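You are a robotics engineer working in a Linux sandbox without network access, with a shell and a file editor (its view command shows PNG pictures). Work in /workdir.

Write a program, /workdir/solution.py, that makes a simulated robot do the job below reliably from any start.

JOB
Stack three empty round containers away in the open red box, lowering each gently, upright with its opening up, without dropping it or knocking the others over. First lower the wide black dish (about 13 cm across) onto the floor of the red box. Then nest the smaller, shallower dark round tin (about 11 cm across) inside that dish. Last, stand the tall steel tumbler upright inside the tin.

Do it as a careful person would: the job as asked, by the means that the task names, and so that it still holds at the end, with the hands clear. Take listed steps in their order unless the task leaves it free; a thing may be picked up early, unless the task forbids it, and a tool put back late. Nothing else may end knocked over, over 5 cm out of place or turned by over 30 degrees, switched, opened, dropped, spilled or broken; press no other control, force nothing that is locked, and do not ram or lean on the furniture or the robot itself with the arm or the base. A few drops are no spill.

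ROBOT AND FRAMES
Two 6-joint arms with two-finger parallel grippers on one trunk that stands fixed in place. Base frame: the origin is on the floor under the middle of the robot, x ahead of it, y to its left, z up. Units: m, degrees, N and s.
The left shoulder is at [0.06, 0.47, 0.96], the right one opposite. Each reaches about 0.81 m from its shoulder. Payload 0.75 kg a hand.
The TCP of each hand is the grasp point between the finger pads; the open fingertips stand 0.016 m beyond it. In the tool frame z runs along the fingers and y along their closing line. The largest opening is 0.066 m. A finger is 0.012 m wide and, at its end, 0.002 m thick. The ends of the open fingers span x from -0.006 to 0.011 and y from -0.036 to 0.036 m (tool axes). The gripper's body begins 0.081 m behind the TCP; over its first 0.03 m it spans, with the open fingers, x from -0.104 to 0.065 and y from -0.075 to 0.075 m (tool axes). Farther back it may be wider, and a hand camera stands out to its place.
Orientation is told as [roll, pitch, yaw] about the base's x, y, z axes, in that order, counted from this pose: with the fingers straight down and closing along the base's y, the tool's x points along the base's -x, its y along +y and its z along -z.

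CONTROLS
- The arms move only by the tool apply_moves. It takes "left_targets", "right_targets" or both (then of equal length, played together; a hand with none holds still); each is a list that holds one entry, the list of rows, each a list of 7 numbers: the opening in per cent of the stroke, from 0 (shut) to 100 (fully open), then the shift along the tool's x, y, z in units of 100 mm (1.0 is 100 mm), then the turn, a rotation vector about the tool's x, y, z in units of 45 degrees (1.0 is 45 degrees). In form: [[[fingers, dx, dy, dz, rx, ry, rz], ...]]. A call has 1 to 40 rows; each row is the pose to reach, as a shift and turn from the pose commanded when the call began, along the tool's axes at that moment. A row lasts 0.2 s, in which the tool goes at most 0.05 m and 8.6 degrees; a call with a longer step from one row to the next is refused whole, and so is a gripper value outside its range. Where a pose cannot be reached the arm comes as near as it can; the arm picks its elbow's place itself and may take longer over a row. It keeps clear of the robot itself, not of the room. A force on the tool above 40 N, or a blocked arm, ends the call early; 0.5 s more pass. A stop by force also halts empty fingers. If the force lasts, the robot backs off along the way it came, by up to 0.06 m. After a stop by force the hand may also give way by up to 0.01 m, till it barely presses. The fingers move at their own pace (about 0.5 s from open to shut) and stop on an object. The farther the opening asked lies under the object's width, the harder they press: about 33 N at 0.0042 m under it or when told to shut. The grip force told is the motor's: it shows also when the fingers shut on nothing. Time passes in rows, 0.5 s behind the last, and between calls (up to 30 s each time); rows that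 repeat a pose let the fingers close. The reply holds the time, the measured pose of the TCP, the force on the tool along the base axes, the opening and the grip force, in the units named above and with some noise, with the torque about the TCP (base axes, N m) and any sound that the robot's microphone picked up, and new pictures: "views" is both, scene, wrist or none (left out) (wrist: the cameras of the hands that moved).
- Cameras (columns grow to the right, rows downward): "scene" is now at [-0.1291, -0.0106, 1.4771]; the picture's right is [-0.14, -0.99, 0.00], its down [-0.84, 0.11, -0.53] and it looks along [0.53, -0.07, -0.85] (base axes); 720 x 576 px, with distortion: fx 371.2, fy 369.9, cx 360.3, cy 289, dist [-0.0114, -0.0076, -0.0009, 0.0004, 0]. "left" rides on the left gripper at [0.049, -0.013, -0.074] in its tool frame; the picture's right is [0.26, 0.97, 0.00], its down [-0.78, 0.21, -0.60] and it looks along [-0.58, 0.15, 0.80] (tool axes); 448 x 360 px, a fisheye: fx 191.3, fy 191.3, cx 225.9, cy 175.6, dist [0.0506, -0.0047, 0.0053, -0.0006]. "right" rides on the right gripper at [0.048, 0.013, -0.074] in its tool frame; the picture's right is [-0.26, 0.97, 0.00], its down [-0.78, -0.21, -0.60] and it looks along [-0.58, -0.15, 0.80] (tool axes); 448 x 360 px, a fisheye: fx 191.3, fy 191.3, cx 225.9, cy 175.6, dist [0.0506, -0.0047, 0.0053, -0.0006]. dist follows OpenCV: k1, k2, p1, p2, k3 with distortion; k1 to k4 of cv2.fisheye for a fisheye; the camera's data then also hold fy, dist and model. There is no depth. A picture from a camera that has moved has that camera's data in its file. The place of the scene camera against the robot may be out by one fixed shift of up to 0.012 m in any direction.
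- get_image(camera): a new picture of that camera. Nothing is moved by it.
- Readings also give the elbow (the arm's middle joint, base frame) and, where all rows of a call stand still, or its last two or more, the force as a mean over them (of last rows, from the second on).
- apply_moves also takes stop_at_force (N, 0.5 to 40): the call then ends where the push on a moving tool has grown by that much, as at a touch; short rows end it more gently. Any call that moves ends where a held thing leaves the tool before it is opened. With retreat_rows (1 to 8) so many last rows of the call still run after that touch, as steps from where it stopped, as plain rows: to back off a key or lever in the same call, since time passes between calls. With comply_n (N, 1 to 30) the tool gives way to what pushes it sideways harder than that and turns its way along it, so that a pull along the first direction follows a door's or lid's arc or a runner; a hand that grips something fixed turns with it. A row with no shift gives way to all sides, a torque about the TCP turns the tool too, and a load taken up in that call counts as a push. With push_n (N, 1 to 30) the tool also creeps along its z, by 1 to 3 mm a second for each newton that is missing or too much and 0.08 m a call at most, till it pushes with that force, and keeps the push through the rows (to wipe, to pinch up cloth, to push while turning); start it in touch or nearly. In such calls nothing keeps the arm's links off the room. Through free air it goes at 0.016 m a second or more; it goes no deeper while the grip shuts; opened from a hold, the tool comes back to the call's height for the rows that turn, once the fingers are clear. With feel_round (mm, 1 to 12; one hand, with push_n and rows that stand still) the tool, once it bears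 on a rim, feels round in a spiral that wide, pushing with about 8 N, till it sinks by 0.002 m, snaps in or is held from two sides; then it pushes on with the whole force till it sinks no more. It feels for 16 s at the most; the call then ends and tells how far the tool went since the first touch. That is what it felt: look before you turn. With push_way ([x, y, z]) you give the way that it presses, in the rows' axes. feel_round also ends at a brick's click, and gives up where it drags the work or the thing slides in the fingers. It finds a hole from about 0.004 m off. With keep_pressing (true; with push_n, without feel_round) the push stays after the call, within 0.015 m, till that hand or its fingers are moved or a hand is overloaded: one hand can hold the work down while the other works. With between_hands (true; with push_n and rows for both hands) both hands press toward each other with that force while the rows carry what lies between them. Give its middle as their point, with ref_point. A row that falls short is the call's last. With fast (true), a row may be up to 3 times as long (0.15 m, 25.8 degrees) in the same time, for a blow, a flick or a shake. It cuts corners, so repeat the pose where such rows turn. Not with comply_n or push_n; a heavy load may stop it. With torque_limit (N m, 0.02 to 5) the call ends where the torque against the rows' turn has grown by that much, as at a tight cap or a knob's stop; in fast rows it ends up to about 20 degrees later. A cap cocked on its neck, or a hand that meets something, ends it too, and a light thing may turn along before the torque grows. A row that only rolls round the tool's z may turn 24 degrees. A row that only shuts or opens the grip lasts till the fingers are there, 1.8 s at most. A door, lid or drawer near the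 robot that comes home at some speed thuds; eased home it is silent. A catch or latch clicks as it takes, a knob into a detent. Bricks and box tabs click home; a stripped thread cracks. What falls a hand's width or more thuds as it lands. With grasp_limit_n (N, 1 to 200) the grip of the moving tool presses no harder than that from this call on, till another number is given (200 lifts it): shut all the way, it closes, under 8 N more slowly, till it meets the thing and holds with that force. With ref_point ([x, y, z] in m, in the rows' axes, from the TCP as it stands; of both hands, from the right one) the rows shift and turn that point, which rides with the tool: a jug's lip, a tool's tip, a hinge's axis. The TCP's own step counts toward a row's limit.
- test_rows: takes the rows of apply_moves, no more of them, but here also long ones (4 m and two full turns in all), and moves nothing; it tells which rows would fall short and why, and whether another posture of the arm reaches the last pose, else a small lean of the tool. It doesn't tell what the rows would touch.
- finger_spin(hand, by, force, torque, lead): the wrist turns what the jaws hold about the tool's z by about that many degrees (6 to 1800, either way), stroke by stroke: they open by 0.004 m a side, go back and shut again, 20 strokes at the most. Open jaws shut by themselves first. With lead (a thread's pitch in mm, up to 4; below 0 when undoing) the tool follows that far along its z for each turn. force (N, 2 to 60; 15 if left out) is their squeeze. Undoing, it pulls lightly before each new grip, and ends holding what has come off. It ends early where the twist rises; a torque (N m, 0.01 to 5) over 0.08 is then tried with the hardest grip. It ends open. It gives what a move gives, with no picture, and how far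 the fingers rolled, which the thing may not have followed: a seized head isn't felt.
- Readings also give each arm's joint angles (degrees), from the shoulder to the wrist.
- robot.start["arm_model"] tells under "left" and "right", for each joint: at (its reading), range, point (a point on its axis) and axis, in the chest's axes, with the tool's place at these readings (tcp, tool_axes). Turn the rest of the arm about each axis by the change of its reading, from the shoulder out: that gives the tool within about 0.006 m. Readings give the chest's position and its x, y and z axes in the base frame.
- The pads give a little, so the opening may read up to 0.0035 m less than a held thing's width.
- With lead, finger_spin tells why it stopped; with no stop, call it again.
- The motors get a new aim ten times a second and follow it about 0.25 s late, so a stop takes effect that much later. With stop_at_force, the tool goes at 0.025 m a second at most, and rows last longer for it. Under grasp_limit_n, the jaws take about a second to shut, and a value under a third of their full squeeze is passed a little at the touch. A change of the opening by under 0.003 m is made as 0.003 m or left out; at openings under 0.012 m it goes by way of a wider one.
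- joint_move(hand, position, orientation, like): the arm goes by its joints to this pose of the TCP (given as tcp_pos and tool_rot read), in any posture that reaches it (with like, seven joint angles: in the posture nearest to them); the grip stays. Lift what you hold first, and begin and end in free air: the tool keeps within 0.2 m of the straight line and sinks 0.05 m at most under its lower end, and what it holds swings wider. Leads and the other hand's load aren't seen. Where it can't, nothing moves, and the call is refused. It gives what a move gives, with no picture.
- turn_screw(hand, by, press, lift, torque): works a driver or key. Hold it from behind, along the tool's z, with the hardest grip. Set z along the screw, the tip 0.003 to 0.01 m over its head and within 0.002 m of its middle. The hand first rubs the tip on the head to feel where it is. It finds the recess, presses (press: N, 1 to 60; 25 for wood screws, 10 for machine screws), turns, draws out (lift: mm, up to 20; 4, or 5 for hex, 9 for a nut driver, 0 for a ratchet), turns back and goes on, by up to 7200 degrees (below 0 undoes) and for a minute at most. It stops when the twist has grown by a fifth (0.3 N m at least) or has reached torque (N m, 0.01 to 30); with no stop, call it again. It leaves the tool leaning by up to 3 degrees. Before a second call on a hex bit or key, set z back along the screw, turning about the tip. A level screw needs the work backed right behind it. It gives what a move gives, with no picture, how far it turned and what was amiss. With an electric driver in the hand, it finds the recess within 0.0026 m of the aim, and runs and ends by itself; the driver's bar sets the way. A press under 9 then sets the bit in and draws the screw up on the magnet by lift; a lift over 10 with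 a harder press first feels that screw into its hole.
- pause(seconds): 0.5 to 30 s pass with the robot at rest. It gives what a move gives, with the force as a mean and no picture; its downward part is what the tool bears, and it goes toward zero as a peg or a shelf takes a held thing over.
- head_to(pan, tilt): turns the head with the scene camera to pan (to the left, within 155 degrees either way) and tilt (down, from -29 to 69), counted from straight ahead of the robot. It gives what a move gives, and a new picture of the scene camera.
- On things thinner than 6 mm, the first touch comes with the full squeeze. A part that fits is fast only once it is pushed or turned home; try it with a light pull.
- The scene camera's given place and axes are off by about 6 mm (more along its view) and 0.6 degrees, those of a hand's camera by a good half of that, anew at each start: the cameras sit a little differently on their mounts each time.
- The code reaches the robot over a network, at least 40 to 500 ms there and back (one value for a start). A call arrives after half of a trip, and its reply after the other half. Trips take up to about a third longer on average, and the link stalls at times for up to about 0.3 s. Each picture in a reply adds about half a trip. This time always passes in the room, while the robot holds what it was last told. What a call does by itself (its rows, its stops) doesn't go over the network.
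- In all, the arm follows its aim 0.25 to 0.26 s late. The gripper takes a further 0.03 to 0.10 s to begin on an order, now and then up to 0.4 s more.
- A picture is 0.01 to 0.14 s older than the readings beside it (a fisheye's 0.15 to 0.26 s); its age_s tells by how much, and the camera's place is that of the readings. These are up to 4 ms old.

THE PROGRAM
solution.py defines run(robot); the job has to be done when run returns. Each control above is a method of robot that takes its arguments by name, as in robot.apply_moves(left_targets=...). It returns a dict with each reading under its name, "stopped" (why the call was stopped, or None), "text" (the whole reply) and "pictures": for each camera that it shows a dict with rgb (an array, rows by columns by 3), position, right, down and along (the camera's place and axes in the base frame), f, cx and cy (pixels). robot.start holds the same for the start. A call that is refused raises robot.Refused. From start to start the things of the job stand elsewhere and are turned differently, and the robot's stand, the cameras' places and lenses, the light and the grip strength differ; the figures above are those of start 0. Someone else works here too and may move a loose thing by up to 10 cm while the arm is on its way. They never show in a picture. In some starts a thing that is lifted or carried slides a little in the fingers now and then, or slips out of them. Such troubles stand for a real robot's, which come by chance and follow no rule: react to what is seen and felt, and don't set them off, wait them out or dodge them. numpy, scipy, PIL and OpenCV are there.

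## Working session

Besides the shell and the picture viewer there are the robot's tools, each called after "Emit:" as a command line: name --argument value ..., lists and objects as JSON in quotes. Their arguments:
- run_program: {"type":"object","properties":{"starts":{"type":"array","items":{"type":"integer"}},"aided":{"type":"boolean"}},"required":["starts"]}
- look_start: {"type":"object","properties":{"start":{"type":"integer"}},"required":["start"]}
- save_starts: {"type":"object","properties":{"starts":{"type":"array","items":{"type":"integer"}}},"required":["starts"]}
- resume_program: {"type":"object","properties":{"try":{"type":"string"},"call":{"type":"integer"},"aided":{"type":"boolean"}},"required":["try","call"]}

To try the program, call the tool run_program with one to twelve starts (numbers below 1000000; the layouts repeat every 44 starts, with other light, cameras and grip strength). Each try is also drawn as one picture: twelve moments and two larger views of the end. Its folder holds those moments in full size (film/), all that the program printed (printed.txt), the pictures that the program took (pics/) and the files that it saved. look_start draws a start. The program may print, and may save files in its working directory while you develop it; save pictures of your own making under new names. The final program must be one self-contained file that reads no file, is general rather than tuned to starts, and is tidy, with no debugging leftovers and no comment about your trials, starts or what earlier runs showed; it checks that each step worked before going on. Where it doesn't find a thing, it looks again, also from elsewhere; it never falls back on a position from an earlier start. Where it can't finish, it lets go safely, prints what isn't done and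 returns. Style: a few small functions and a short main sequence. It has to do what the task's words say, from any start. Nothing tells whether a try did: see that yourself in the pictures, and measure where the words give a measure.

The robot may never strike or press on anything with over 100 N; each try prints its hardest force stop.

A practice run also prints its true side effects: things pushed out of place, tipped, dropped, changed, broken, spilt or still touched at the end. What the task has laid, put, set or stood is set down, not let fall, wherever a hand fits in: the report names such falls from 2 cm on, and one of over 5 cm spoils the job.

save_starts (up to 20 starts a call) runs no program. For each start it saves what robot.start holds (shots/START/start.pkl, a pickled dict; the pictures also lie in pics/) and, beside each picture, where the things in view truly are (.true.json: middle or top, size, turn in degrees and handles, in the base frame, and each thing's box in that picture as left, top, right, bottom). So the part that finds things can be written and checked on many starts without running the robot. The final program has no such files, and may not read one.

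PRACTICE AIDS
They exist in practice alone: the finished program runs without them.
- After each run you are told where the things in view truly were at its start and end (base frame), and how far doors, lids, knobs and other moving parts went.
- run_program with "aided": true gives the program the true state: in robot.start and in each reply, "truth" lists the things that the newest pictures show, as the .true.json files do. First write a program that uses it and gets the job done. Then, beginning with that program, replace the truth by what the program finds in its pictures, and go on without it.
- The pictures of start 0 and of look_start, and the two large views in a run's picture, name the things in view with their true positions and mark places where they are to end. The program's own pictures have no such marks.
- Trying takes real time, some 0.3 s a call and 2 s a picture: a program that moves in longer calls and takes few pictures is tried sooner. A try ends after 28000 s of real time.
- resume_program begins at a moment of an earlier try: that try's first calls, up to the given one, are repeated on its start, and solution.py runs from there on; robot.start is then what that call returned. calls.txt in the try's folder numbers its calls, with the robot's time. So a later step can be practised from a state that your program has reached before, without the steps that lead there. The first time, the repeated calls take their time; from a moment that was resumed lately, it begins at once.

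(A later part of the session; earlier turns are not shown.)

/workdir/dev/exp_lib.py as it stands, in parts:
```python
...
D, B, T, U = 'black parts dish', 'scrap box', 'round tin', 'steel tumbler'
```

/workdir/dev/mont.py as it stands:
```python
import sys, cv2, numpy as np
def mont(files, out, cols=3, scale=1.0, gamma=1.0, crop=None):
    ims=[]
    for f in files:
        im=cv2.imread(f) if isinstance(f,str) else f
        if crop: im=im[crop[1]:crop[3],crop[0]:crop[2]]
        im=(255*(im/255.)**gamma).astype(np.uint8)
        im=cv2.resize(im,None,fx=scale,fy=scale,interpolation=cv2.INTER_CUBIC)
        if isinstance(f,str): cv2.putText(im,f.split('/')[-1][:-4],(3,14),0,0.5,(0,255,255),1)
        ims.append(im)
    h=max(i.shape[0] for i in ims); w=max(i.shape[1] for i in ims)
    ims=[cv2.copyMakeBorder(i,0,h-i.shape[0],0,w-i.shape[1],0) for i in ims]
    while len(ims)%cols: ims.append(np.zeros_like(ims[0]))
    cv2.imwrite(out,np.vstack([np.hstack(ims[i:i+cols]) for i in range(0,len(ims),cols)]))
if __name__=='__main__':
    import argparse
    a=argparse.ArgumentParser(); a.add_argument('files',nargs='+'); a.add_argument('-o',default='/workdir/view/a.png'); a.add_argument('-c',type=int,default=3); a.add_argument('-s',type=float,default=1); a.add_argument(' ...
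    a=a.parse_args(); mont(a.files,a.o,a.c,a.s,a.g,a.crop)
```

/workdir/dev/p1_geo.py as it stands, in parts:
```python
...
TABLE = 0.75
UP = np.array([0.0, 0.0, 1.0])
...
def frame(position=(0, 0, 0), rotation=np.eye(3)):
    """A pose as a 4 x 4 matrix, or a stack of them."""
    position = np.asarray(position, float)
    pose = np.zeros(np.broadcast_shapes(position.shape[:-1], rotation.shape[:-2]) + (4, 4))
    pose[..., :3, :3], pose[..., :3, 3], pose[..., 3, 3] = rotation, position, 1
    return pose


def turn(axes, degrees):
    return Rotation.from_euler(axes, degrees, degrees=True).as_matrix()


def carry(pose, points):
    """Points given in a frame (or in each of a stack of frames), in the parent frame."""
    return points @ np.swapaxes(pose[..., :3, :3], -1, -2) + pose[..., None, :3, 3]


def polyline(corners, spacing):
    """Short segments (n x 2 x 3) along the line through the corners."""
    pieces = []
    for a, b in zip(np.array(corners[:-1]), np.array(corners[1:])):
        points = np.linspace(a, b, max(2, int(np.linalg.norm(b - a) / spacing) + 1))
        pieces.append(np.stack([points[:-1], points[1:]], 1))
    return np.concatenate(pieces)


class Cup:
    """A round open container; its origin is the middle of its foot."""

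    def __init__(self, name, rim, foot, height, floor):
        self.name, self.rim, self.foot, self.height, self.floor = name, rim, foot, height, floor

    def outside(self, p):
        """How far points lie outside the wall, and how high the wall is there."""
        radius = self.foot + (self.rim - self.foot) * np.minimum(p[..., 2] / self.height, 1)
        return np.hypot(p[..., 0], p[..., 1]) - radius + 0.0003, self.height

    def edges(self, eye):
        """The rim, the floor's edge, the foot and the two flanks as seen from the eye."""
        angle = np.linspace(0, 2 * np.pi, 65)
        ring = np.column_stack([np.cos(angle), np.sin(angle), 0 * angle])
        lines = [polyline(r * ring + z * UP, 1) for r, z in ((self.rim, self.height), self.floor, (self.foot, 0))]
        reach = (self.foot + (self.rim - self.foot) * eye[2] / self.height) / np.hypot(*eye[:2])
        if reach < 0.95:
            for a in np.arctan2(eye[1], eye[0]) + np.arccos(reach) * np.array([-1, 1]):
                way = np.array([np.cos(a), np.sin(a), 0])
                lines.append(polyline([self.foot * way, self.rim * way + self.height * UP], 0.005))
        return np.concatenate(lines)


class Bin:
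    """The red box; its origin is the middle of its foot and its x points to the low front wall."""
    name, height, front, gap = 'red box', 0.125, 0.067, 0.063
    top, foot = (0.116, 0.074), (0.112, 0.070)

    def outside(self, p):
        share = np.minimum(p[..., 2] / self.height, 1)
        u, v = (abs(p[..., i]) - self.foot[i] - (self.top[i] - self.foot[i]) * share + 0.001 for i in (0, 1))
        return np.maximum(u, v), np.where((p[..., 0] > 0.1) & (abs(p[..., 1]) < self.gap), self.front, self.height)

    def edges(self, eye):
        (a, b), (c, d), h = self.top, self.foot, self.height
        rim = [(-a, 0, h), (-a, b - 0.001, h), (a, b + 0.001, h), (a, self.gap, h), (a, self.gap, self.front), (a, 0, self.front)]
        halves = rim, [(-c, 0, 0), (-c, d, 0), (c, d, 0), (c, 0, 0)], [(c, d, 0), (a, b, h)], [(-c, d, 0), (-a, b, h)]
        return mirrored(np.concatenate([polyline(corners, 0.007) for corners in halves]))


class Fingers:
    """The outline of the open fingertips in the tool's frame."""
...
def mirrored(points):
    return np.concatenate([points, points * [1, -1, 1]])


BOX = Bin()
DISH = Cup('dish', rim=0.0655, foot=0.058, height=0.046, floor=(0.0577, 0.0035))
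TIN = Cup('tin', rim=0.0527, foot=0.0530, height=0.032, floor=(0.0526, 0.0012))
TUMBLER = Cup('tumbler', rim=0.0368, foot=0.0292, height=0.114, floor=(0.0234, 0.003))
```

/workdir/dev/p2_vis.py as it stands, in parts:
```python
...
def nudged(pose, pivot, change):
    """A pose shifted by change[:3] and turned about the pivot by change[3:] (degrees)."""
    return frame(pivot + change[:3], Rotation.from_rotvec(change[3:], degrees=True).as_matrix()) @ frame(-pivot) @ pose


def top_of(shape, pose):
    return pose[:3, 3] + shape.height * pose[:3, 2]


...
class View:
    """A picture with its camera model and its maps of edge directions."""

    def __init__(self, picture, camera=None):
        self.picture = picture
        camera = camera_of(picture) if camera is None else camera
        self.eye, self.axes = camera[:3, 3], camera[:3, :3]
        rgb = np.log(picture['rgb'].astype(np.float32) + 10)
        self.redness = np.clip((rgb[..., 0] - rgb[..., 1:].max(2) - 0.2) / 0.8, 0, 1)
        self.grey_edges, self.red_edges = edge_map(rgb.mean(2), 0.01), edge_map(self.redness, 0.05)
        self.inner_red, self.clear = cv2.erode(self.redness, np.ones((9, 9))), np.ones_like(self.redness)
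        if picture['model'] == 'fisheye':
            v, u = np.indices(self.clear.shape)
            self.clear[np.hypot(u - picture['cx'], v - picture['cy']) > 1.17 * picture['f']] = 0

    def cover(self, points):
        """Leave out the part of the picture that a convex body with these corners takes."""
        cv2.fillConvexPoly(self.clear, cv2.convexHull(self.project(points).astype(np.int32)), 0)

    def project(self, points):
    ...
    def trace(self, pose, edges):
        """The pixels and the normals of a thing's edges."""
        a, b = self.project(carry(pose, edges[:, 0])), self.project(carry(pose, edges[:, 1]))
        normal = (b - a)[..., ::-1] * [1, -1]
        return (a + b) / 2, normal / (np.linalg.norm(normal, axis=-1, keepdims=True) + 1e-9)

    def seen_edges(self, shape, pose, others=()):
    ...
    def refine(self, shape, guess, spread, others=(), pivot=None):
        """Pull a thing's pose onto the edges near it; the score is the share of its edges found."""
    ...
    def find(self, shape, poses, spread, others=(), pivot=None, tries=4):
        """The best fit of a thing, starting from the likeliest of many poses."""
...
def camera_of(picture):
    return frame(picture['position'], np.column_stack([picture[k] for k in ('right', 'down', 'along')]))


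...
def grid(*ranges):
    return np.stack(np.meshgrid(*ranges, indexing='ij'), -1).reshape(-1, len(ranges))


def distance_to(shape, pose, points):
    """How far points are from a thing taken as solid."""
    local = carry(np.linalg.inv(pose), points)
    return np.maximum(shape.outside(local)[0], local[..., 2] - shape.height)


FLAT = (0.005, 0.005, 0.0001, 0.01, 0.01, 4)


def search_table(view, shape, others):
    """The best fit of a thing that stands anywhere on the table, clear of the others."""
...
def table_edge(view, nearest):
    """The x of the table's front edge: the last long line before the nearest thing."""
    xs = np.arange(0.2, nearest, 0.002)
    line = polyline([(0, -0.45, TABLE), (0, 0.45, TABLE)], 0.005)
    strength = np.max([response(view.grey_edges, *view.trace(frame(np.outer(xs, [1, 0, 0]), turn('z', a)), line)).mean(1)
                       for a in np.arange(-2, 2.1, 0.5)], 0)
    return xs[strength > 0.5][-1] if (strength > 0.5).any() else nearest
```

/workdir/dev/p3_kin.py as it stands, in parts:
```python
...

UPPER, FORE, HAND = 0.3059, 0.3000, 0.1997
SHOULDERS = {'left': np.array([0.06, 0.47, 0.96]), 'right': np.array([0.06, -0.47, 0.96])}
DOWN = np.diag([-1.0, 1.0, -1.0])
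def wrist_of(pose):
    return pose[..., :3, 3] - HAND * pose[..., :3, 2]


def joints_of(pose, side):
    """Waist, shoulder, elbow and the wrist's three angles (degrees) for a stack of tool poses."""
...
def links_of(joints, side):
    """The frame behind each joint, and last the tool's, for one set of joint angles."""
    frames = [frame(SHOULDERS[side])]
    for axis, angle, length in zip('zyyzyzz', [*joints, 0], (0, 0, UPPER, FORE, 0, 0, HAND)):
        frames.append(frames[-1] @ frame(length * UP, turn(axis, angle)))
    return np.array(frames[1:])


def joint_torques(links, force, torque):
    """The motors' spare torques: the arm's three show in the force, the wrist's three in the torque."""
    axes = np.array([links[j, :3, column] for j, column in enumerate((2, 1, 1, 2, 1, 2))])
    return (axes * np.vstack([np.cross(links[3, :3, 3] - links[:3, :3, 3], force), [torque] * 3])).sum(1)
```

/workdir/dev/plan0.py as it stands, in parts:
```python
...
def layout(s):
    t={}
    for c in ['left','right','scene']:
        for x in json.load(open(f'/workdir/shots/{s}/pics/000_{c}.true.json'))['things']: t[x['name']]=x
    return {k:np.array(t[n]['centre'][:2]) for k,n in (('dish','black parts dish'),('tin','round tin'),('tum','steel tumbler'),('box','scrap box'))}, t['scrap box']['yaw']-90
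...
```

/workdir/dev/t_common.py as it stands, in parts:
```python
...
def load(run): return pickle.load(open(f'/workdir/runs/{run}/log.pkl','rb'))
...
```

View /workdir/view/a.png

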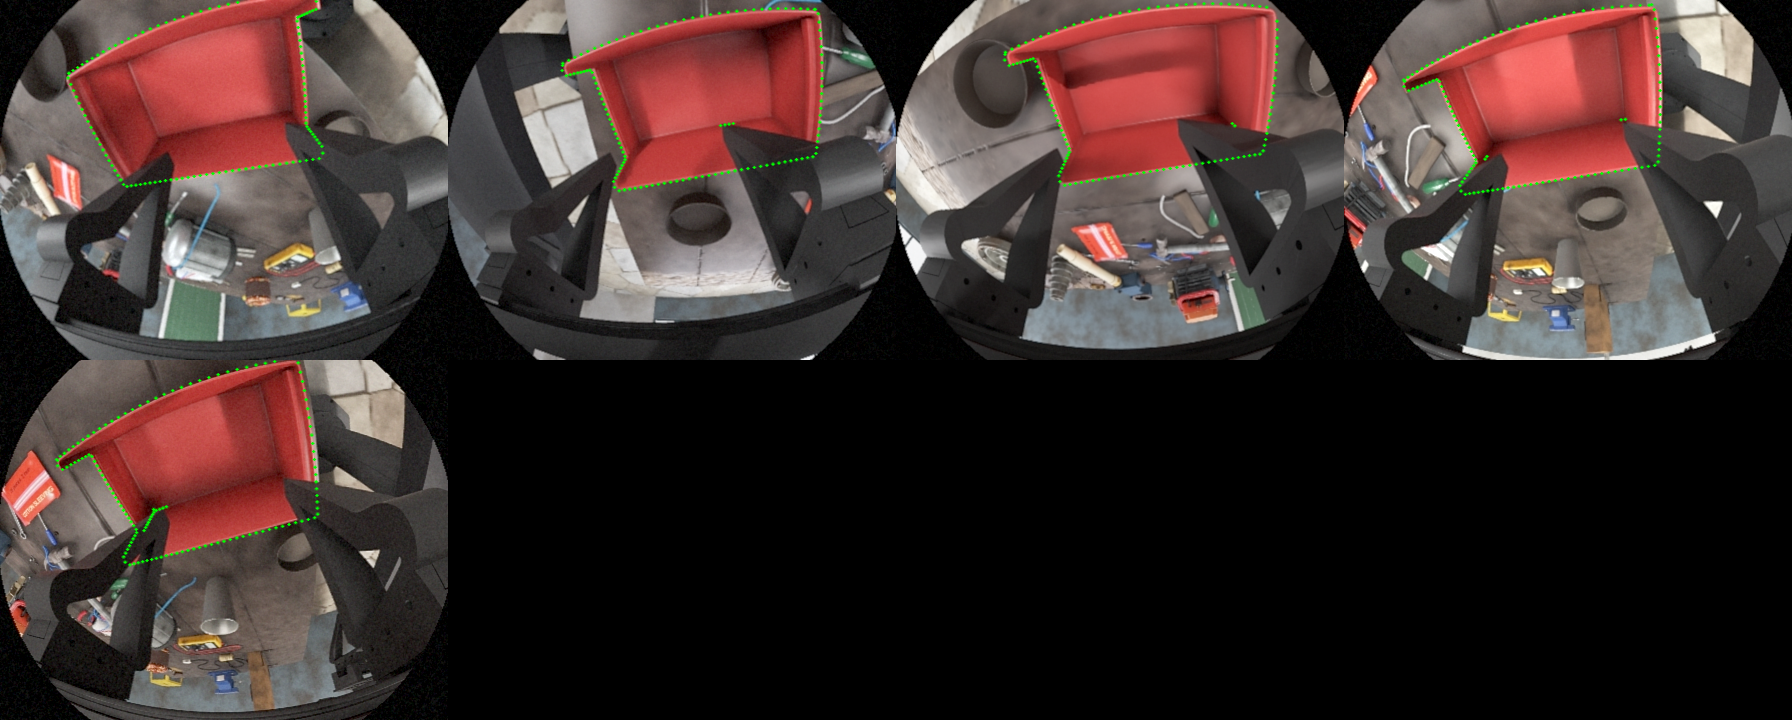

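```bash
cd /workdir/dev; cat > t16.py <<'EOF'
from t_common import *
from plan0 import layout
seen=set()
for run in ('006_start0','007_start8','009_start0'):
    for t,r in load(run):
        k=tuple(k for k in r if k not in('cmd','truth'))
        if k not in seen: seen.add(k); print(run,t,k)
L=load('006_start0')
print([r['text'] for t,r in L if 'right_mean force' in r][0])
np.set_printoptions(precision=2)
for s in range(44):
    o,y=layout(s)
    if o['tin'][1]>.3 or o['tum'][1]>.38: print(s,o['tin'],o['tum'])
print(L[0][1]['arm_model']['right'])
EOF
OMP_NUM_THREADS=1 python t16.py
```

```text
006_start0 start ('stopped', 'text', 'time_s', 'left_tcp_pos', 'left_tool_rot', 'left_force', 'left_ft_torque', 'left_grip_width', 'left_finger_force', 'left_joint angles', 'left_elbow', 'right_tcp_pos', 'right_tool_rot', 'right_force', 'right_ft_torque', 'right_grip_width', 'right_finger_force', 'right_joint angles', 'right_elbow', 'chest position', 'chest axes', 'head pan, tilt', 'pictures', 'arm_model')
006_start0 go ('stopped', 'text', 'time_s', 'left_tcp_pos', 'left_tool_rot', 'left_force', 'left_ft_torque', 'left_grip_width', 'left_finger_force', 'left_joint angles', 'left_elbow', 'right_tcp_pos', 'right_tool_rot', 'right_force', 'right_ft_torque', 'right_grip_width', 'right_finger_force', 'right_joint angles', 'right_elbow', "left joints allow a turn about the tool's z of", 'chest position', 'chest axes', 'head pan, tilt', 'pictures')
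006_start0 head ('stopped', 'text', 'time_s', 'left_tcp_pos', 'left_tool_rot', 'left_force', 'left_ft_torque', 'left_grip_width', 'left_finger_force', 'left_joint angles', 'left_elbow', 'right_tcp_pos', 'right_tool_rot', 'right_force', 'right_ft_torque', 'right_grip_width', 'right_finger_force', 'right_joint angles', 'right_elbow', 'chest position', 'chest axes', 'head pan, tilt', 'pictures')
006_start0 go ('stopped', 'text', 'time_s', 'left_tcp_pos', 'left_tool_rot', 'left_force', 'left_ft_torque', 'left_grip_width', 'left_finger_force', 'left_joint angles', 'left_elbow', 'right_tcp_pos', 'right_tool_rot', 'right_force', 'right_ft_torque', 'right_grip_width', 'right_finger_force', 'right_joint angles', 'right_elbow', "right joints allow a turn about the tool's z of", 'chest position', 'chest axes', 'head pan, tilt', 'pictures')
006_start0 rel ('stopped', 'text', 'time_s', 'left_tcp_pos', 'left_tool_rot', 'left_force', 'left_mean force', 'left_ft_torque', 'left_grip_width', 'left_finger_force', 'left_joint angles', 'left_elbow', 'right_tcp_pos', 'right_tool_rot', 'right_force', 'right_mean force', 'right_ft_torque', 'right_grip_width', 'right_finger_force', 'right_joint angles', 'right_elbow', "right joints allow a turn about the tool's z of", 'chest position', 'chest axes', 'head pan, tilt', 'pictures')
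007_start8 look ('stopped', 'text', 'taken', 'pictures')
007_start8 shut ('stopped', 'text', 'time_s', 'left_tcp_pos', 'left_tool_rot', 'left_force', 'left_mean force', 'left_ft_torque', 'left_grip_width', 'left_finger_force', 'left_joint angles', 'left_elbow', 'right_tcp_pos', 'right_tool_rot', 'right_force', 'right_mean force', 'right_ft_torque', 'right_grip_width', 'right_finger_force', 'right_joint angles', 'right_elbow', "left joints allow a turn about the tool's z of", 'chest position', 'chest axes', 'head pan, tilt', 'pictures')
007_start8 to ('stopped', 'text', 'time_s', 'left_tcp_pos', 'left_tool_rot', 'left_force', 'left_ft_torque', 'left_grip_width', 'left_finger_force', 'left_joint angles', 'left_elbow', 'left hand out of reach, approached as far as the arm can', 'right_tcp_pos', 'right_tool_rot', 'right_force', 'right_ft_torque', 'right_grip_width', 'right_finger_force', 'right_joint angles', 'right_elbow', "left joints allow a turn about the tool's z of", 'chest position', 'chest axes', 'head pan, tilt', 'pictures')
009_start0 p ('stopped', 'text', 'time_s', 'left_tcp_pos', 'left_tool_rot', 'left_force', 'left_mean force', 'left_ft_torque', 'left_grip_width', 'left_finger_force', 'left_joint angles', 'left_elbow', 'right_tcp_pos', 'right_tool_rot', 'right_force', 'right_mean force', 'right_ft_torque', 'right_grip_width', 'right_finger_force', 'right_joint angles', 'right_elbow', 'chest position', 'chest axes', 'head pan, tilt', 'pictures')
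time_s: 16.3
left_tcp_pos: [0.2975, 0.501, 1.0982]
left_tool_rot: [-1.3, 0.5, 0.0]
left_force: [2.1, 0.7, -0.3]
left_mean force: [2.03, 0.72, -1.52]
left_ft_torque: [0.07, -0.11, 0.0]
left_grip_width: 0.0661
left_finger_force: 0.1
left_joint angles: [-8.4, -21.8, 0.0, 104.6, 1.2, 97.8, -8.2]
left_elbow: [0.005, 0.462, 1.2612]
right_tcp_pos: [0.5121, -0.459, 0.791]
right_tool_rot: [0.0, 0.0, 92.7]
right_force: [7.6, 0.2, 8.0]
right_mean force: [6.76, 1.05, 7.36]
right_ft_torque: [-0.35, 1.1, -0.11]
right_grip_width: 0.0061
right_finger_force: 32.8
right_joint angles: [1.4, 33.8, 0.0, 94.3, 0.0, 51.9, -91.4]
right_elbow: [0.2762, -0.4652, 1.1759]
right joints allow a turn about the tool's z of: [260.0, -80.0]
chest position: [0.0, 0.0001, 0.96]
chest axes: [[1.0, 0.0, 0.0001], [0.0, 1.0, -0.0002], [-0.0001, 0.0002, 1.0]]
head pan, tilt: [-20.1, 49.9]
4 [0.42 0.28] [0.38 0.41]
8 [0.39 0.23] [0.5  0.38]
20 [0.42 0.24] [0.48 0.46]
22 [0.41 0.23] [0.49 0.38]
28 [0.51 0.23] [0.37 0.4 ]
35 [0.39 0.28] [0.41 0.41]
37 [0.52 0.23] [0.5  0.47]
39 [0.47 0.19] [0.45 0.44]
41 [0.36 0.19] [0.47 0.4 ]
{'at': [49.05, 0.46, 0.0, 72.22, 0.07, 107.83, 48.96], 'range': [[-175.0, 175.0], [-104.0, 70.0], [0.0, 0.0], [2.0, 178.0], [-175.0, 175.0], [-105.0, 126.0], [-175.0, 175.0]], 'point': [[0.06, -0.47, -0.0481], [0.06, -0.47, 0.0], [0.06, -0.47, 0.0], [0.1006, -0.4232, 0.2995], [0.2258, -0.279, 0.359], [0.2883, -0.2069, 0.3888], [0.2876, -0.2075, 0.2841]], 'axis': [[0.0, 0.0, 1.0], [-0.7553, 0.6554, 0.0], [0.0, 0.0, 0.0], [-0.7553, 0.6554, 0.0], [0.6257, 0.721, 0.2977], [-0.7555, 0.6551, 0.0012], [-0.0068, -0.006, -1.0]], 'slides': [False, False, False, False, False, False, False], 'tcp': [0.287, -0.2081, 0.1891], 'tool_axes': [[-1.0, -0.0011, 0.006], [-0.0012, 1.0, -0.006], [-0.006, -0.006,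 -1.0]]}
```

```bash
cd /workdir/dev
python - <<'EOF'
s=open('p2_vis.py').read()
s=s.replace('''        self.picture = picture
        camera = camera_of(picture) if camera is None else camera
        self.eye, self.axes = camera[:3, 3], camera[:3, :3]
''','''        self.picture = picture
        self.look_from(camera_of(picture))
''').replace('def __init__(self, picture, camera=None):','def __init__(self, picture):').replace('''    def cover(self, points):''','''    def look_from(self, camera):
        self.eye, self.axes = camera[:3, 3], camera[:3, :3]
        return self

    def cover(self, points):''')
open('p2_vis.py','w').write(s)
s=open('p1_geo.py').read()
s=s.replace('''def polyline(''','''def raised(pose, height):
    return frame(height * UP) @ pose


def rotation_between(a, b):
    """The turn from pose a to pose b about the parent's axes, as a vector in degrees."""
    return Rotation.from_matrix(b[..., :3, :3] @ a[:3, :3].T).as_rotvec(degrees=True)


def gap_between(a, b):
    """The distance and the angle between two poses."""
    return np.linalg.norm(b[:3, 3] - a[:3, 3]), np.linalg.norm(rotation_between(a, b))


def ring(radius, height, count=64):
    angle = np.linspace(0, 2 * np.pi, count + 1)
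    return np.column_stack([radius * np.cos(angle), radius * np.sin(angle), height + 0 * angle])


def polyline(''',1)
s=s.replace('''        angle = np.linspace(0, 2 * np.pi, 65)
        ring = np.column_stack([np.cos(angle), np.sin(angle), 0 * angle])
        lines = [polyline(r * ring + z * UP, 1) for r, z in ((self.rim, self.height), self.floor, (self.foot, 0))]
''','''        lines = [polyline(ring(*circle), 1) for circle in ((self.rim, self.height), self.floor, (self.foot, 0))]
''')
s=s.replace('''    def __init__(self, name, rim, foot, height, floor):
        self.name, self.rim, self.foot, self.height, self.floor = name, rim, foot, height, floor
''','''    def __init__(self, name, rim, foot, height, floor, flare, depths):
        self.name, self.rim, self.foot, self.height, self.floor = name, rim, foot, height, floor
        self.flare, self.depths = flare, depths

    def hull(self, margin=0.0):
        return np.vstack([ring(self.rim + margin, self.height + margin, 24), ring(self.foot + margin, -margin, 24)])
''').replace('''"""A round open container; its origin is the middle of its foot."""''','''"""A round open container, pinched by its wall at one of the depths; its origin is the middle of its foot."""''')
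s=s.replace('''    def edges(self, eye):
        (a, b), (c, d), h''','''    def inside(self, p):
        """How far points that come down into the box stay from its walls."""
        x, y, z = np.moveaxis(p, -1, 0)
        within = np.minimum(np.minimum(0.071 - abs(y), 0.111 - x), x + 0.101)
        over_front = np.minimum(np.minimum(self.gap - abs(y), z - self.front), x + 0.101)
        return np.maximum(np.maximum(within, over_front), z - self.height)

    def edges(self, eye):
        (a, b), (c, d), h''')
s=s.replace("top, foot = (0.116, 0.074), (0.112, 0.070)","top, foot, floor = (0.116, 0.074), (0.112, 0.070), 0.004")
s=s.replace("floor=(0.0577, 0.0035))","floor=(0.0577, 0.0035), flare=11, depths=(0.022, 0.015))").replace("floor=(0.0526, 0.0012))","floor=(0.0526, 0.0012), flare=1, depths=(0.018, 0.014))").replace("floor=(0.0234, 0.003))","floor=(0.0234, 0.003), flare=4, depths=(0.025,))\nSTACK = DISH, TIN, TUMBLER")
s=s.rstrip('\n')+'\n'
open('p1_geo.py','w').write(s)
EOF
cat >> p3_kin.py <<'EOF'


def stretch_of(pose, side):
    return np.linalg.norm(wrist_of(pose) - SHOULDERS[side], axis=-1)


def within_reach(pose, pivot, side):
    """The pose, leant about the pivot as little as brings the wrist within reach."""
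    axis = np.cross(wrist_of(pose) - pivot, SHOULDERS[side] - pivot)
    for angle in np.arange(0, 45, 0.25):
        leant = nudged(pose, pivot, np.r_[0, 0, 0, angle * axis / np.linalg.norm(axis)])
        if stretch_of(leant, side) < REACH:
            break
    return leant


def path_between(start, end, side, pace):
    """Poses on the straight way, turning as the wrist can and drawn in where they would be out of reach."""
    (waist, *_, roll, pitch, spin), (end_waist, *_, end_roll, end_pitch, end_spin) = joints_of(np.array([start, end]), side)
    yaw = end_waist - waist - (end_spin - spin)
    rest = rotation_between(start, frame(rotation=turn('z', -yaw)) @ end)
    count = max(2, gap_between(start, end)[0] / pace, (np.linalg.norm(rest + yaw * UP) + np.hypot(*rest[:2])) / 5)
    share = np.linspace(0, 1, int(np.ceil(count)) + 1)[:, None]
    poses = frame(start[:3, 3] + share * (end[:3, 3] - start[:3, 3]),
                  turn('z', share * yaw) @ Rotation.from_rotvec(share * rest, degrees=True).as_matrix() @ start[:3, :3])
    wrist = wrist_of(poses) - SHOULDERS[side]
    limit = np.sqrt(max(REACH, stretch_of(start, side)) ** 2 - wrist[:, 2:] ** 2)
    poses[:, :2, 3] -= wrist[:, :2] * np.maximum(1 - limit / np.hypot(wrist[:, :1], wrist[:, 1:2]), 0)
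    return poses


def finger_points(opening):
    """Points round the finger on the tool's +y side."""
    tip, root = np.array([0.004, opening / 2, 0.016]), np.array([0, opening / 2, -0.05])
    return np.concatenate([np.linspace(tip + (0.006 * x, 0.003 * y, 0), root + (0.028 * x, 0.027 * y, 0), 6)
                           for x in (-1, 1) for y in (0, 1)])


def gripper_points(opening):
    """Points on the fingers, on their rail and on the two cameras, in the tool's frame."""
    lines = [[(x, 0.008, -0.081), (x, 0.075, -0.081), (x, 0.075, -0.105)] for x in (-0.021, 0.021)]
    lines += [[(-0.035, 0.022, -0.085), (-0.05, 0.022, -0.118), (-0.104, 0.022, -0.099), (-0.118, 0.022, -0.135)],
              [(0.035, 0.026, -0.083), (0.055, 0.026, -0.072), (0.066, 0.026, -0.085)]]
    body = np.unique(np.concatenate([polyline(line, 0.014) for line in lines]).reshape(-1, 3), axis=0)
    return mirrored(np.vstack([finger_points(opening), body]))
EOF
sed -i 's/^UPPER, FORE, HAND = 0.3059, 0.3000, 0.1997/UPPER, FORE, HAND, REACH = 0.3059, 0.3000, 0.1997, 0.595/' p3_kin.py
cat > p4_arm.py <<'EOF'


# ---------------------------------------------------------------- moving

COMPLIANCE = np.array([0.5, 0.42, 0.22, 1.3, 0.7, 0.0])  # degrees of give per N m at each joint
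FRICTION = np.array([0.35, 2.85, 2.07, 0.09, 0.4, 0.0])  # N m
PINCH = np.array([0.004, 0.0, 0.010])  # where the pads bear, in the tool's frame
TRAVEL = TABLE + BOX.height + 0.022  # whatever travels stays above this
OPEN, PICK, RELEASE, SHUT = 100, 45, 20, 0  # per cent of the stroke
STROKE = 0.066


class Mishap(Exception):
    """A step did not go as expected."""


class Arm:
    """One arm, with what its hand holds and how far its true pose lies from the one that it reads."""

    def __init__(self, robot, side):
        self.robot, self.side, self.grip = robot, side, OPEN
        self.cup, self.hold, self.mount_errors = None, None, []
        self.error, self.doubt = np.zeros(6), np.diag([0.012, 0.012, 0.006, 4, 3, 3]) ** 2
        self.idle_torque = np.zeros(6)
        self.note(robot.start)
        self.camera(robot.start['pictures'][side])

    def note(self, reply):
        position, angles, force, torque, self.width = (
            reply[f'{self.side}_{name}'] for name in ('tcp_pos', 'tool_rot', 'force', 'ft_torque', 'grip_width'))
        self.read = frame(position, turn('xyz', angles) @ DOWN)
        self.joints = joints_of(self.read[None], self.side)[0]
        self.torque = joint_torques(links_of(self.joints, self.side), force, torque)

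    def waist(self, poses):
        wrist = wrist_of(poses) - SHOULDERS[self.side]
        return turn('z', np.degrees(np.arctan2(wrist[..., 1:2], wrist[..., :1])))

    def corrected(self, poses, sign):
        """True poses for those that the arm reads (sign 1), or the other way round (sign -1)."""
        twist = Rotation.from_rotvec(sign * self.waist(poses) @ self.error[3:], degrees=True).as_matrix()
        return frame(poses[..., :3, 3] + sign * self.error[:3], twist @ poses[..., :3, :3])

    @property
    def pose(self):
        return self.corrected(self.read, 1)

    def correct(self, thing, expected, fit):
        """Learn the arm's error from where its camera sees a thing whose place is known (a Kalman step)."""
        top, waist = top_of(thing, expected), self.waist(self.read).reshape(3, 3)
        lever = np.cross(waist.T, top - self.pose[:3, 3]).T * np.pi / 180
        effect = -np.block([[np.eye(3), lever], [np.zeros((3, 3)), waist]])
        tilt = 1.0 if thing.height > 0.1 else 3.5
        noise = fit.covariance + np.diag([0.001, 0.001, 0.002, tilt, tilt, 0.7 if thing is BOX else 90]) ** 2
        gain = self.doubt @ effect.T @ np.linalg.inv(effect @ self.doubt @ effect.T + noise)
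        self.error = self.error + gain @ np.r_[top_of(thing, fit.pose) - top, rotation_between(expected, fit.pose)]
        self.doubt = self.doubt - gain @ effect @ self.doubt

    def camera(self, picture):
        """A hand picture in the tool's frame with the fingers masked; open fingers tell how the camera sits."""
        mount = np.linalg.inv(self.read) @ camera_of(picture)
        mount[:3, 3] = 0.0487, -0.0128 * np.sign(SHOULDERS[self.side][1]), -0.0744
        view = View(picture).look_from(mount)
        if self.grip == OPEN:
            shifts = frame(grid(*[np.arange(-0.008, 0.0081, 0.001)] * 3))
            self.mount_errors.append(view.find(Fingers(), shifts, [0.003] * 3 + [0.2] * 3).pose[:3, 3])
        self.mount = frame(-np.median(self.mount_errors, axis=0)) @ mount
        for sign in (1, -1):
            view.look_from(self.mount).cover(finger_points(self.width) * (1, sign, 1), margin=5)
        return view

    def look(self):
        """A new hand picture in the bench's frame; it also shows how a held cup lies in the fingers."""
        view = self.camera(self.robot.get_image(camera=self.side)['pictures'][self.side])
        if self.cup:
            changes = grid([0], [0], (-0.004, 0, 0.004), np.arange(-6, 7, 2), np.arange(-20, 21, 2), [0])
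            holds = np.array([nudged(self.hold, PINCH, change) for change in changes])
            fit = view.find(self.cup, holds, (0.003, 0.001, 0.003, 3, 4, 2), pivot=PINCH)
            if fit.score > 0.5:
                self.hold = fit.pose
            view.cover(carry(self.hold, self.cup.hull()), margin=5)
        return view.look_from(self.pose @ self.mount)

    def send(self, shifts):
        """Play rows of poses, given in the tool's frame, and check that a held cup is still there."""
        turns = Rotation.from_matrix(shifts[:, :3, :3]).as_rotvec(degrees=True)
        rows = np.column_stack([np.full(len(shifts), self.grip), shifts[:, :3, 3] * 10, turns / 45])
        reply = self.robot.apply_moves(**{f'{self.side}_targets': [rows.tolist()]})
        before = self.read
        self.note(reply)
        distance, angle = gap_between(before, self.read)
        self.doubt = self.doubt + np.diag([0.004] * 3 + [1.2] * 3) ** 2 * (distance / 0.3 + angle / 120)
        if self.cup and self.width < 0.0007:
            name, self.cup = self.cup.name, None
            raise Mishap(f'the {name} slipped out of the {self.side} hand')
        if reply['stopped']:
            raise Mishap(f'the {self.side} arm was stopped: {reply["stopped"]}')

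    def set_grip(self, grip):
        self.grip = grip
        self.send(np.array([np.eye(4)] * 4))

    def aim(self, target):
        """The reading to go for: that of the target, leant about the held cup if it is out of reach."""
        read = self.corrected(target, -1)
        return within_reach(read, (read @ self.hold if self.cup else read)[:3, 3], self.side)

    def step(self, target, pace):
        """One call toward a pose; where a joint turns back, its command also crosses the friction's dead band."""
        joints = joints_of(path_between(self.read, self.aim(target), self.side, pace)[:28], self.side)
        torque, last_way = self.torque, np.zeros(6)
        commands = [links_of(joints[0] - COMPLIANCE * torque, self.side)[-1]]
        for row in range(-1, len(joints)):
            ahead = joints[min(row + 2, len(joints) - 1)] - joints[max(row - 1, 0)]
            way = np.sign(ahead) * (abs(ahead) > 0.1)
            torque = torque - way * np.clip(way * (torque - self.idle_torque) + 0.8 * FRICTION, 0, FRICTION)
            last_way = np.where(way, way, last_way)
            commands.append(links_of(joints[max(row, 0)] - COMPLIANCE * torque, self.side)[-1])
        self.send(np.linalg.inv(commands[0]) @ commands[1:])
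        sliding = last_way * (self.joints - joints[0]) > 0.3
        self.idle_torque = np.where(sliding, self.torque + last_way * FRICTION, self.idle_torque)

    def go(self, target, tolerance=0.002, pace=0.025):
        for _ in range(6):
            self.step(target, pace)
            distance, angle = gap_between(self.read, self.aim(target))
            if distance < tolerance and angle < 500 * tolerance:
                return
        if distance > 0.015:
            raise Mishap(f'the {self.side} arm stays {distance:.3f} m short')

    def lower(self, target, height, fine=0.015):
        """Go straight down to a height over the target, or to a touch; tells the height that was reached."""
        held_back = 0
        for _ in range(30):
            now = self.pose[2, 3] - target[2, 3]
            if now < height + 0.0015 or held_back > 0.005:
                break
            drop = min(np.clip(now - fine, 0.004, 0.015), now - height)
            self.step(raised(target, now - drop), pace=0.004)
            missing = self.pose[2, 3] - target[2, 3] - (now - drop)
            held_back = held_back + missing if missing > drop / 2 else 0
        return self.pose[2, 3] - target[2, 3]

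    def above(self, target):
        """The pose over a target at which the hand and its load pass over everything."""
        lift, points = 0, carry(self.hold, self.cup.hull()) if self.cup else gripper_points(STROKE)
        for _ in range(3):
            lift += TRAVEL - carry(self.corrected(self.aim(raised(target, lift)), 1), points)[:, 2].min()
        return raised(target, lift)

    def rise(self):
        if self.above(self.pose)[2, 3] > self.pose[2, 3] + 0.005:
            self.go(self.above(self.pose), tolerance=0.006, pace=0.01)

    def park(self):
        """Rise and go to the side, out of the head camera's view of the bench."""
        self.rise()
        place = SHOULDERS[self.side] * (1, 1.23, 1) + (0.22, 0, 0.12)
        if np.linalg.norm(self.pose[:3, 3] - place) > 0.04:
            self.go(frame(place, self.pose[:3, :3] if self.cup else DOWN), tolerance=0.02)
EOF
cat > p5_bench.py <<'EOF'


# ---------------------------------------------------------------- keeping track of the things

HEAD_POSES = (0, 48), (-20, 52), (20, 52), (0, 38)
LEAST_SCORE = {BOX: 0.6, DISH: 0.7, TIN: 0.72, TUMBLER: 0.55}


class Bench:
    """Where the things stand, as the head's camera sees them; stacked cups go with the box."""

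    def __init__(self, robot):
        self.robot, self.poses, self.stacked, self.edge = robot, {}, [], None

    def others(self, thing):
        return [(other, pose) for other, pose in self.poses.items() if other is not thing]

    def survey(self, cups, needed):
        """Find the box and the loose cups, turning the head for other views while one is missing."""
        for wanted in ((BOX, *cups), (BOX, *needed)):
            for pan, tilt in HEAD_POSES:
                view, found = View(self.robot.head_to(pan=pan, tilt=tilt)['pictures']['scene']), {}
                for thing in (BOX, *cups):
                    fit = search_table(view, thing, list(found.items()))
                    if fit.score > LEAST_SCORE[thing]:
                        found[thing] = fit.pose
                if all(thing in found for thing in wanted):
                    return self.accept(view, found)
        raise Mishap('not found: ' + ', '.join(thing.name for thing in wanted if thing not in found))

    def accept(self, view, found):
        if self.poses and found[BOX][:3, 0] @ self.poses[BOX][:3, 0] < 0:
            found[BOX] = view.refine(BOX, found[BOX] @ HALF_TURN, FLAT).pose
        self.edge = table_edge(view, min(pose[0, 3] for pose in found.values()))
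        self.poses = {**found, **{cup: found[BOX] @ np.linalg.inv(self.poses[BOX]) @ self.poses[cup] for cup in self.stacked}}

    def check_unmoved(self, arm):
        """Raise a mishap if a thing that the arm does not hide has left its place."""
        view = View(self.robot.get_image(camera='scene')['pictures']['scene'])
        elbow, wrist = links_of(arm.joints, arm.side)[2:4, :3, 3]
        cube = grid(*[(-0.05, 0.05)] * 3)
        view.cover(np.vstack([elbow + cube, wrist + cube]), margin=5)
        view.cover(np.vstack([wrist + cube, carry(arm.pose, gripper_points(arm.width))]), margin=7)
        if arm.cup:
            view.cover(carry(arm.pose @ arm.hold, arm.cup.hull()), margin=7)
        for thing, pose in self.poses.items():
            if thing not in self.stacked and len(view.seen_edges(thing, pose, self.others(thing))) > 40:
                fit = view.refine(thing, pose, FLAT, self.others(thing))
                if fit.score < 0.4 or gap_between(pose, fit.pose)[0] > 0.008:
                    raise Mishap(f'the {thing.name} has moved')

    def fit(self, view, thing, reach):
        """A thing's fit in a hand picture, sought within this reach of its place."""
        shifts = np.arange(-reach, reach + 0.001, 0.004)
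        poses = frame(grid(shifts, shifts, (-0.008, 0, 0.008))) @ self.poses[thing]
        return view.find(thing, poses, (0.01, 0.01, 0.01, 4, 4, 4), self.others(thing))

    def sight(self, arm, thing, reach):
        """Take the arm's bearings from a thing under its camera."""
        view = arm.look()
        fit = self.fit(view, thing, reach)
        if fit.score > 0.45:
            arm.correct(thing, self.poses[thing], fit)
        elif not arm.cup:
            raise Mishap(f'the {arm.side} hand does not see the {thing.name}')
        return view.look_from(arm.pose @ arm.mount)

    def settle_front(self, arm):
        """Tell the box's low front from its back, which only a look from above shows well."""
        view, fits = arm.look(), []
        for _ in range(2):
            self.poses[BOX] = self.poses[BOX] @ HALF_TURN
            fits.append(self.fit(view, BOX, 0.032))
        if fits[0].found > fits[1].found:
            self.poses[BOX] = self.poses[BOX] @ HALF_TURN
EOF
cat > p6_plan.py <<'EOF'


# ---------------------------------------------------------------- choosing grips and ways

STANCES = grid(np.arange(0, 360, 15), (0, 5, 10))  # side of the cup that the hand is on, dip of its far side
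HANDOVER = 3.0  # cost of setting a cup down on the way and taking it anew
HOPELESS = 60.0


def excess(value, limit, scale):
    return (np.maximum(value - limit, 0) / scale) ** 4


def grips_of(cup):
    """Tool poses in the cup's frame that pinch its wall on the +x side, and their costs."""
    flip, tilt, depth = grid((0, 180), np.arange(-35, 36, 5), cup.depths).T
    rotation = turn('ZXYZ'[:3], np.column_stack([0 * tilt - 90, 0 * tilt - cup.flare, tilt])) @ DOWN @ turn('z', flip[:, None])
    along = np.column_stack([0 * depth - PINCH[0], 0 * depth, depth - 0.016])
    return frame((cup.rim - 0.0007, 0, cup.height), rotation) @ frame(along), 0.5 * (tilt / 20) ** 2 + 0.5 * (depth < cup.depths[0])


def grip_of(arm):
    """The grip in which the hand truly holds its cup, turned to the cup's +x side."""
    grip = np.linalg.inv(arm.hold)
    x, y, _ = carry(grip, PINCH[None])[0]
    return frame(rotation=turn('z', -np.degrees(np.arctan2(y, x)))) @ grip


def strain(arm, poses, lift):
    """The cost of poses that take the arm to its limits, there or at the height of travel."""
    low = arm.corrected(poses, -1)
    cost = excess(stretch_of(low, arm.side), 0.565, 0.025) + excess(stretch_of(raised(low, lift), arm.side), 0.58, 0.035)
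    near = cost < HOPELESS
    if near.any():
        *_, pitch, spin = joints_of(low[near], arm.side).T
        cost[near] += excess(abs(pitch - 70), 38, 10) + excess(abs(spin), 145, 15)
    return cost


def crowding(bench, cup, poses, seat, picking):
    """The cost of poses that bring the gripper near other things, or low over the bench behind the cup."""
    points = carry(poses, gripper_points(STROKE * (PICK if picking else RELEASE) / 100))
    behind = np.hypot(points[..., 0], points[..., 1]) - np.hypot(*seat[:2, 3]) - cup.rim
    cost = excess(np.minimum(behind, TRAVEL + 0.06 - points[..., 2]).max(1), 0.02, 0.04)
    for thing, pose in bench.others(cup):
        if thing is BOX and distance_to(BOX, pose, seat[None, :3, 3])[0] < 0:
            cost += 2 * excess(-BOX.inside(carry(np.linalg.inv(pose), points)).min(1), -0.014, 0.012)
        elif thing not in bench.stacked and gap_between(pose, seat)[0] < 0.35:
            cost += 2 * excess(-distance_to(thing, pose, points).min(1), -0.024, 0.012)
    return cost


def best_stances(bench, arms, cup, grips, seat, picking=False):
    """For each arm and grip, the cost and the tool's pose of the best stance with the cup at a seat."""
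    pivot = np.array([cup.rim, 0, cup.height] if picking else [cup.foot, 0, 0])
    stances = np.array([frame(rotation=turn('z', side)) @ nudged(np.eye(4), pivot, np.r_[0, 0, 0, 0, -dip, 0]) for side, dip in STANCES])
    poses = (seat @ stances @ grips[:, None]).reshape(-1, 4, 4)
    cost = np.array([strain(arm, poses, TRAVEL - seat[2, 3]) for arm in arms])
    near = (cost < HOPELESS).any(0)
    cost[:, near] += crowding(bench, cup, poses[near], seat, picking)
    cost = cost.reshape(len(arms), len(grips), -1) + (STANCES[:, 1] / 8) ** 2
    return cost.min(2), poses.reshape(len(grips), -1, 4, 4)[np.arange(len(grips)), cost.argmin(2)]


def seats_for(bench, arms, cup):
    """Where the cup may end, each place with what it costs to bring the next cup there."""
    box = bench.poses[BOX]
    if cup is not DISH:
        below = STACK[STACK.index(cup) - 1]
        return [(frame(bench.poses[below][:3, 3] + below.floor[1] * UP, box[:3, :3]), 0)]
    grips, awkward = grips_of(TIN)
    seats = [(box @ frame((x, 0, BOX.floor)), abs(x) * 10) for x in (-0.024, -0.012, 0, 0.012, 0.024, 0.032)]
    return [(seat, cost + (best_stances(bench, arms, TIN, grips, raised(seat, DISH.floor[1]))[0] + awkward).min())
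            for seat, cost in seats]


def free_spots(bench, cup):
    """Places along the table's front where the cup can stand for a moment."""
    spots = grid(bench.edge + cup.foot + np.arange(0.012, 0.2, 0.025), np.arange(-0.32, 0.321, 0.02), [TABLE])
    for thing, pose in bench.others(cup):
        spots = spots[distance_to(thing, pose, spots) > cup.rim + 0.022]
    return frame(spots)


def handovers(bench, arms, cup, direct, toll):
    """The free spots, the cost of going on from each, and for each arm and grip the cost of the best way by one."""
    (grips, awkward), spots = grips_of(cup), free_spots(bench, cup)
    costs = np.array([best_stances(bench, arms, cup, grips, spot)[0] for spot in spots]).reshape(-1, *direct.shape)
    by_spot = np.inf
    for _ in range(3):
        onward = toll + (costs + awkward + np.minimum(direct, by_spot)).min((1, 2))
        by_spot = (costs + onward[:, None, None]).min(0, initial=np.inf)
    return spots, onward, by_spot


def direct_costs(bench, arms, cup, seats):
    """For each arm and grip, the cost of taking the cup to its end in one go."""
    return np.min([best_stances(bench, arms, cup, grips_of(cup)[0], seat)[0] + cost for seat, cost in seats], 0)


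def plan_pick(bench, arms, cup, toll):
    """The arm, its grip and its pose that start the cheapest way."""
    (grips, awkward), seats = grips_of(cup), seats_for(bench, arms, cup)
    cost, poses = best_stances(bench, arms, cup, grips, bench.poses[cup], picking=True)
    onward = direct_costs(bench, arms, cup, seats)
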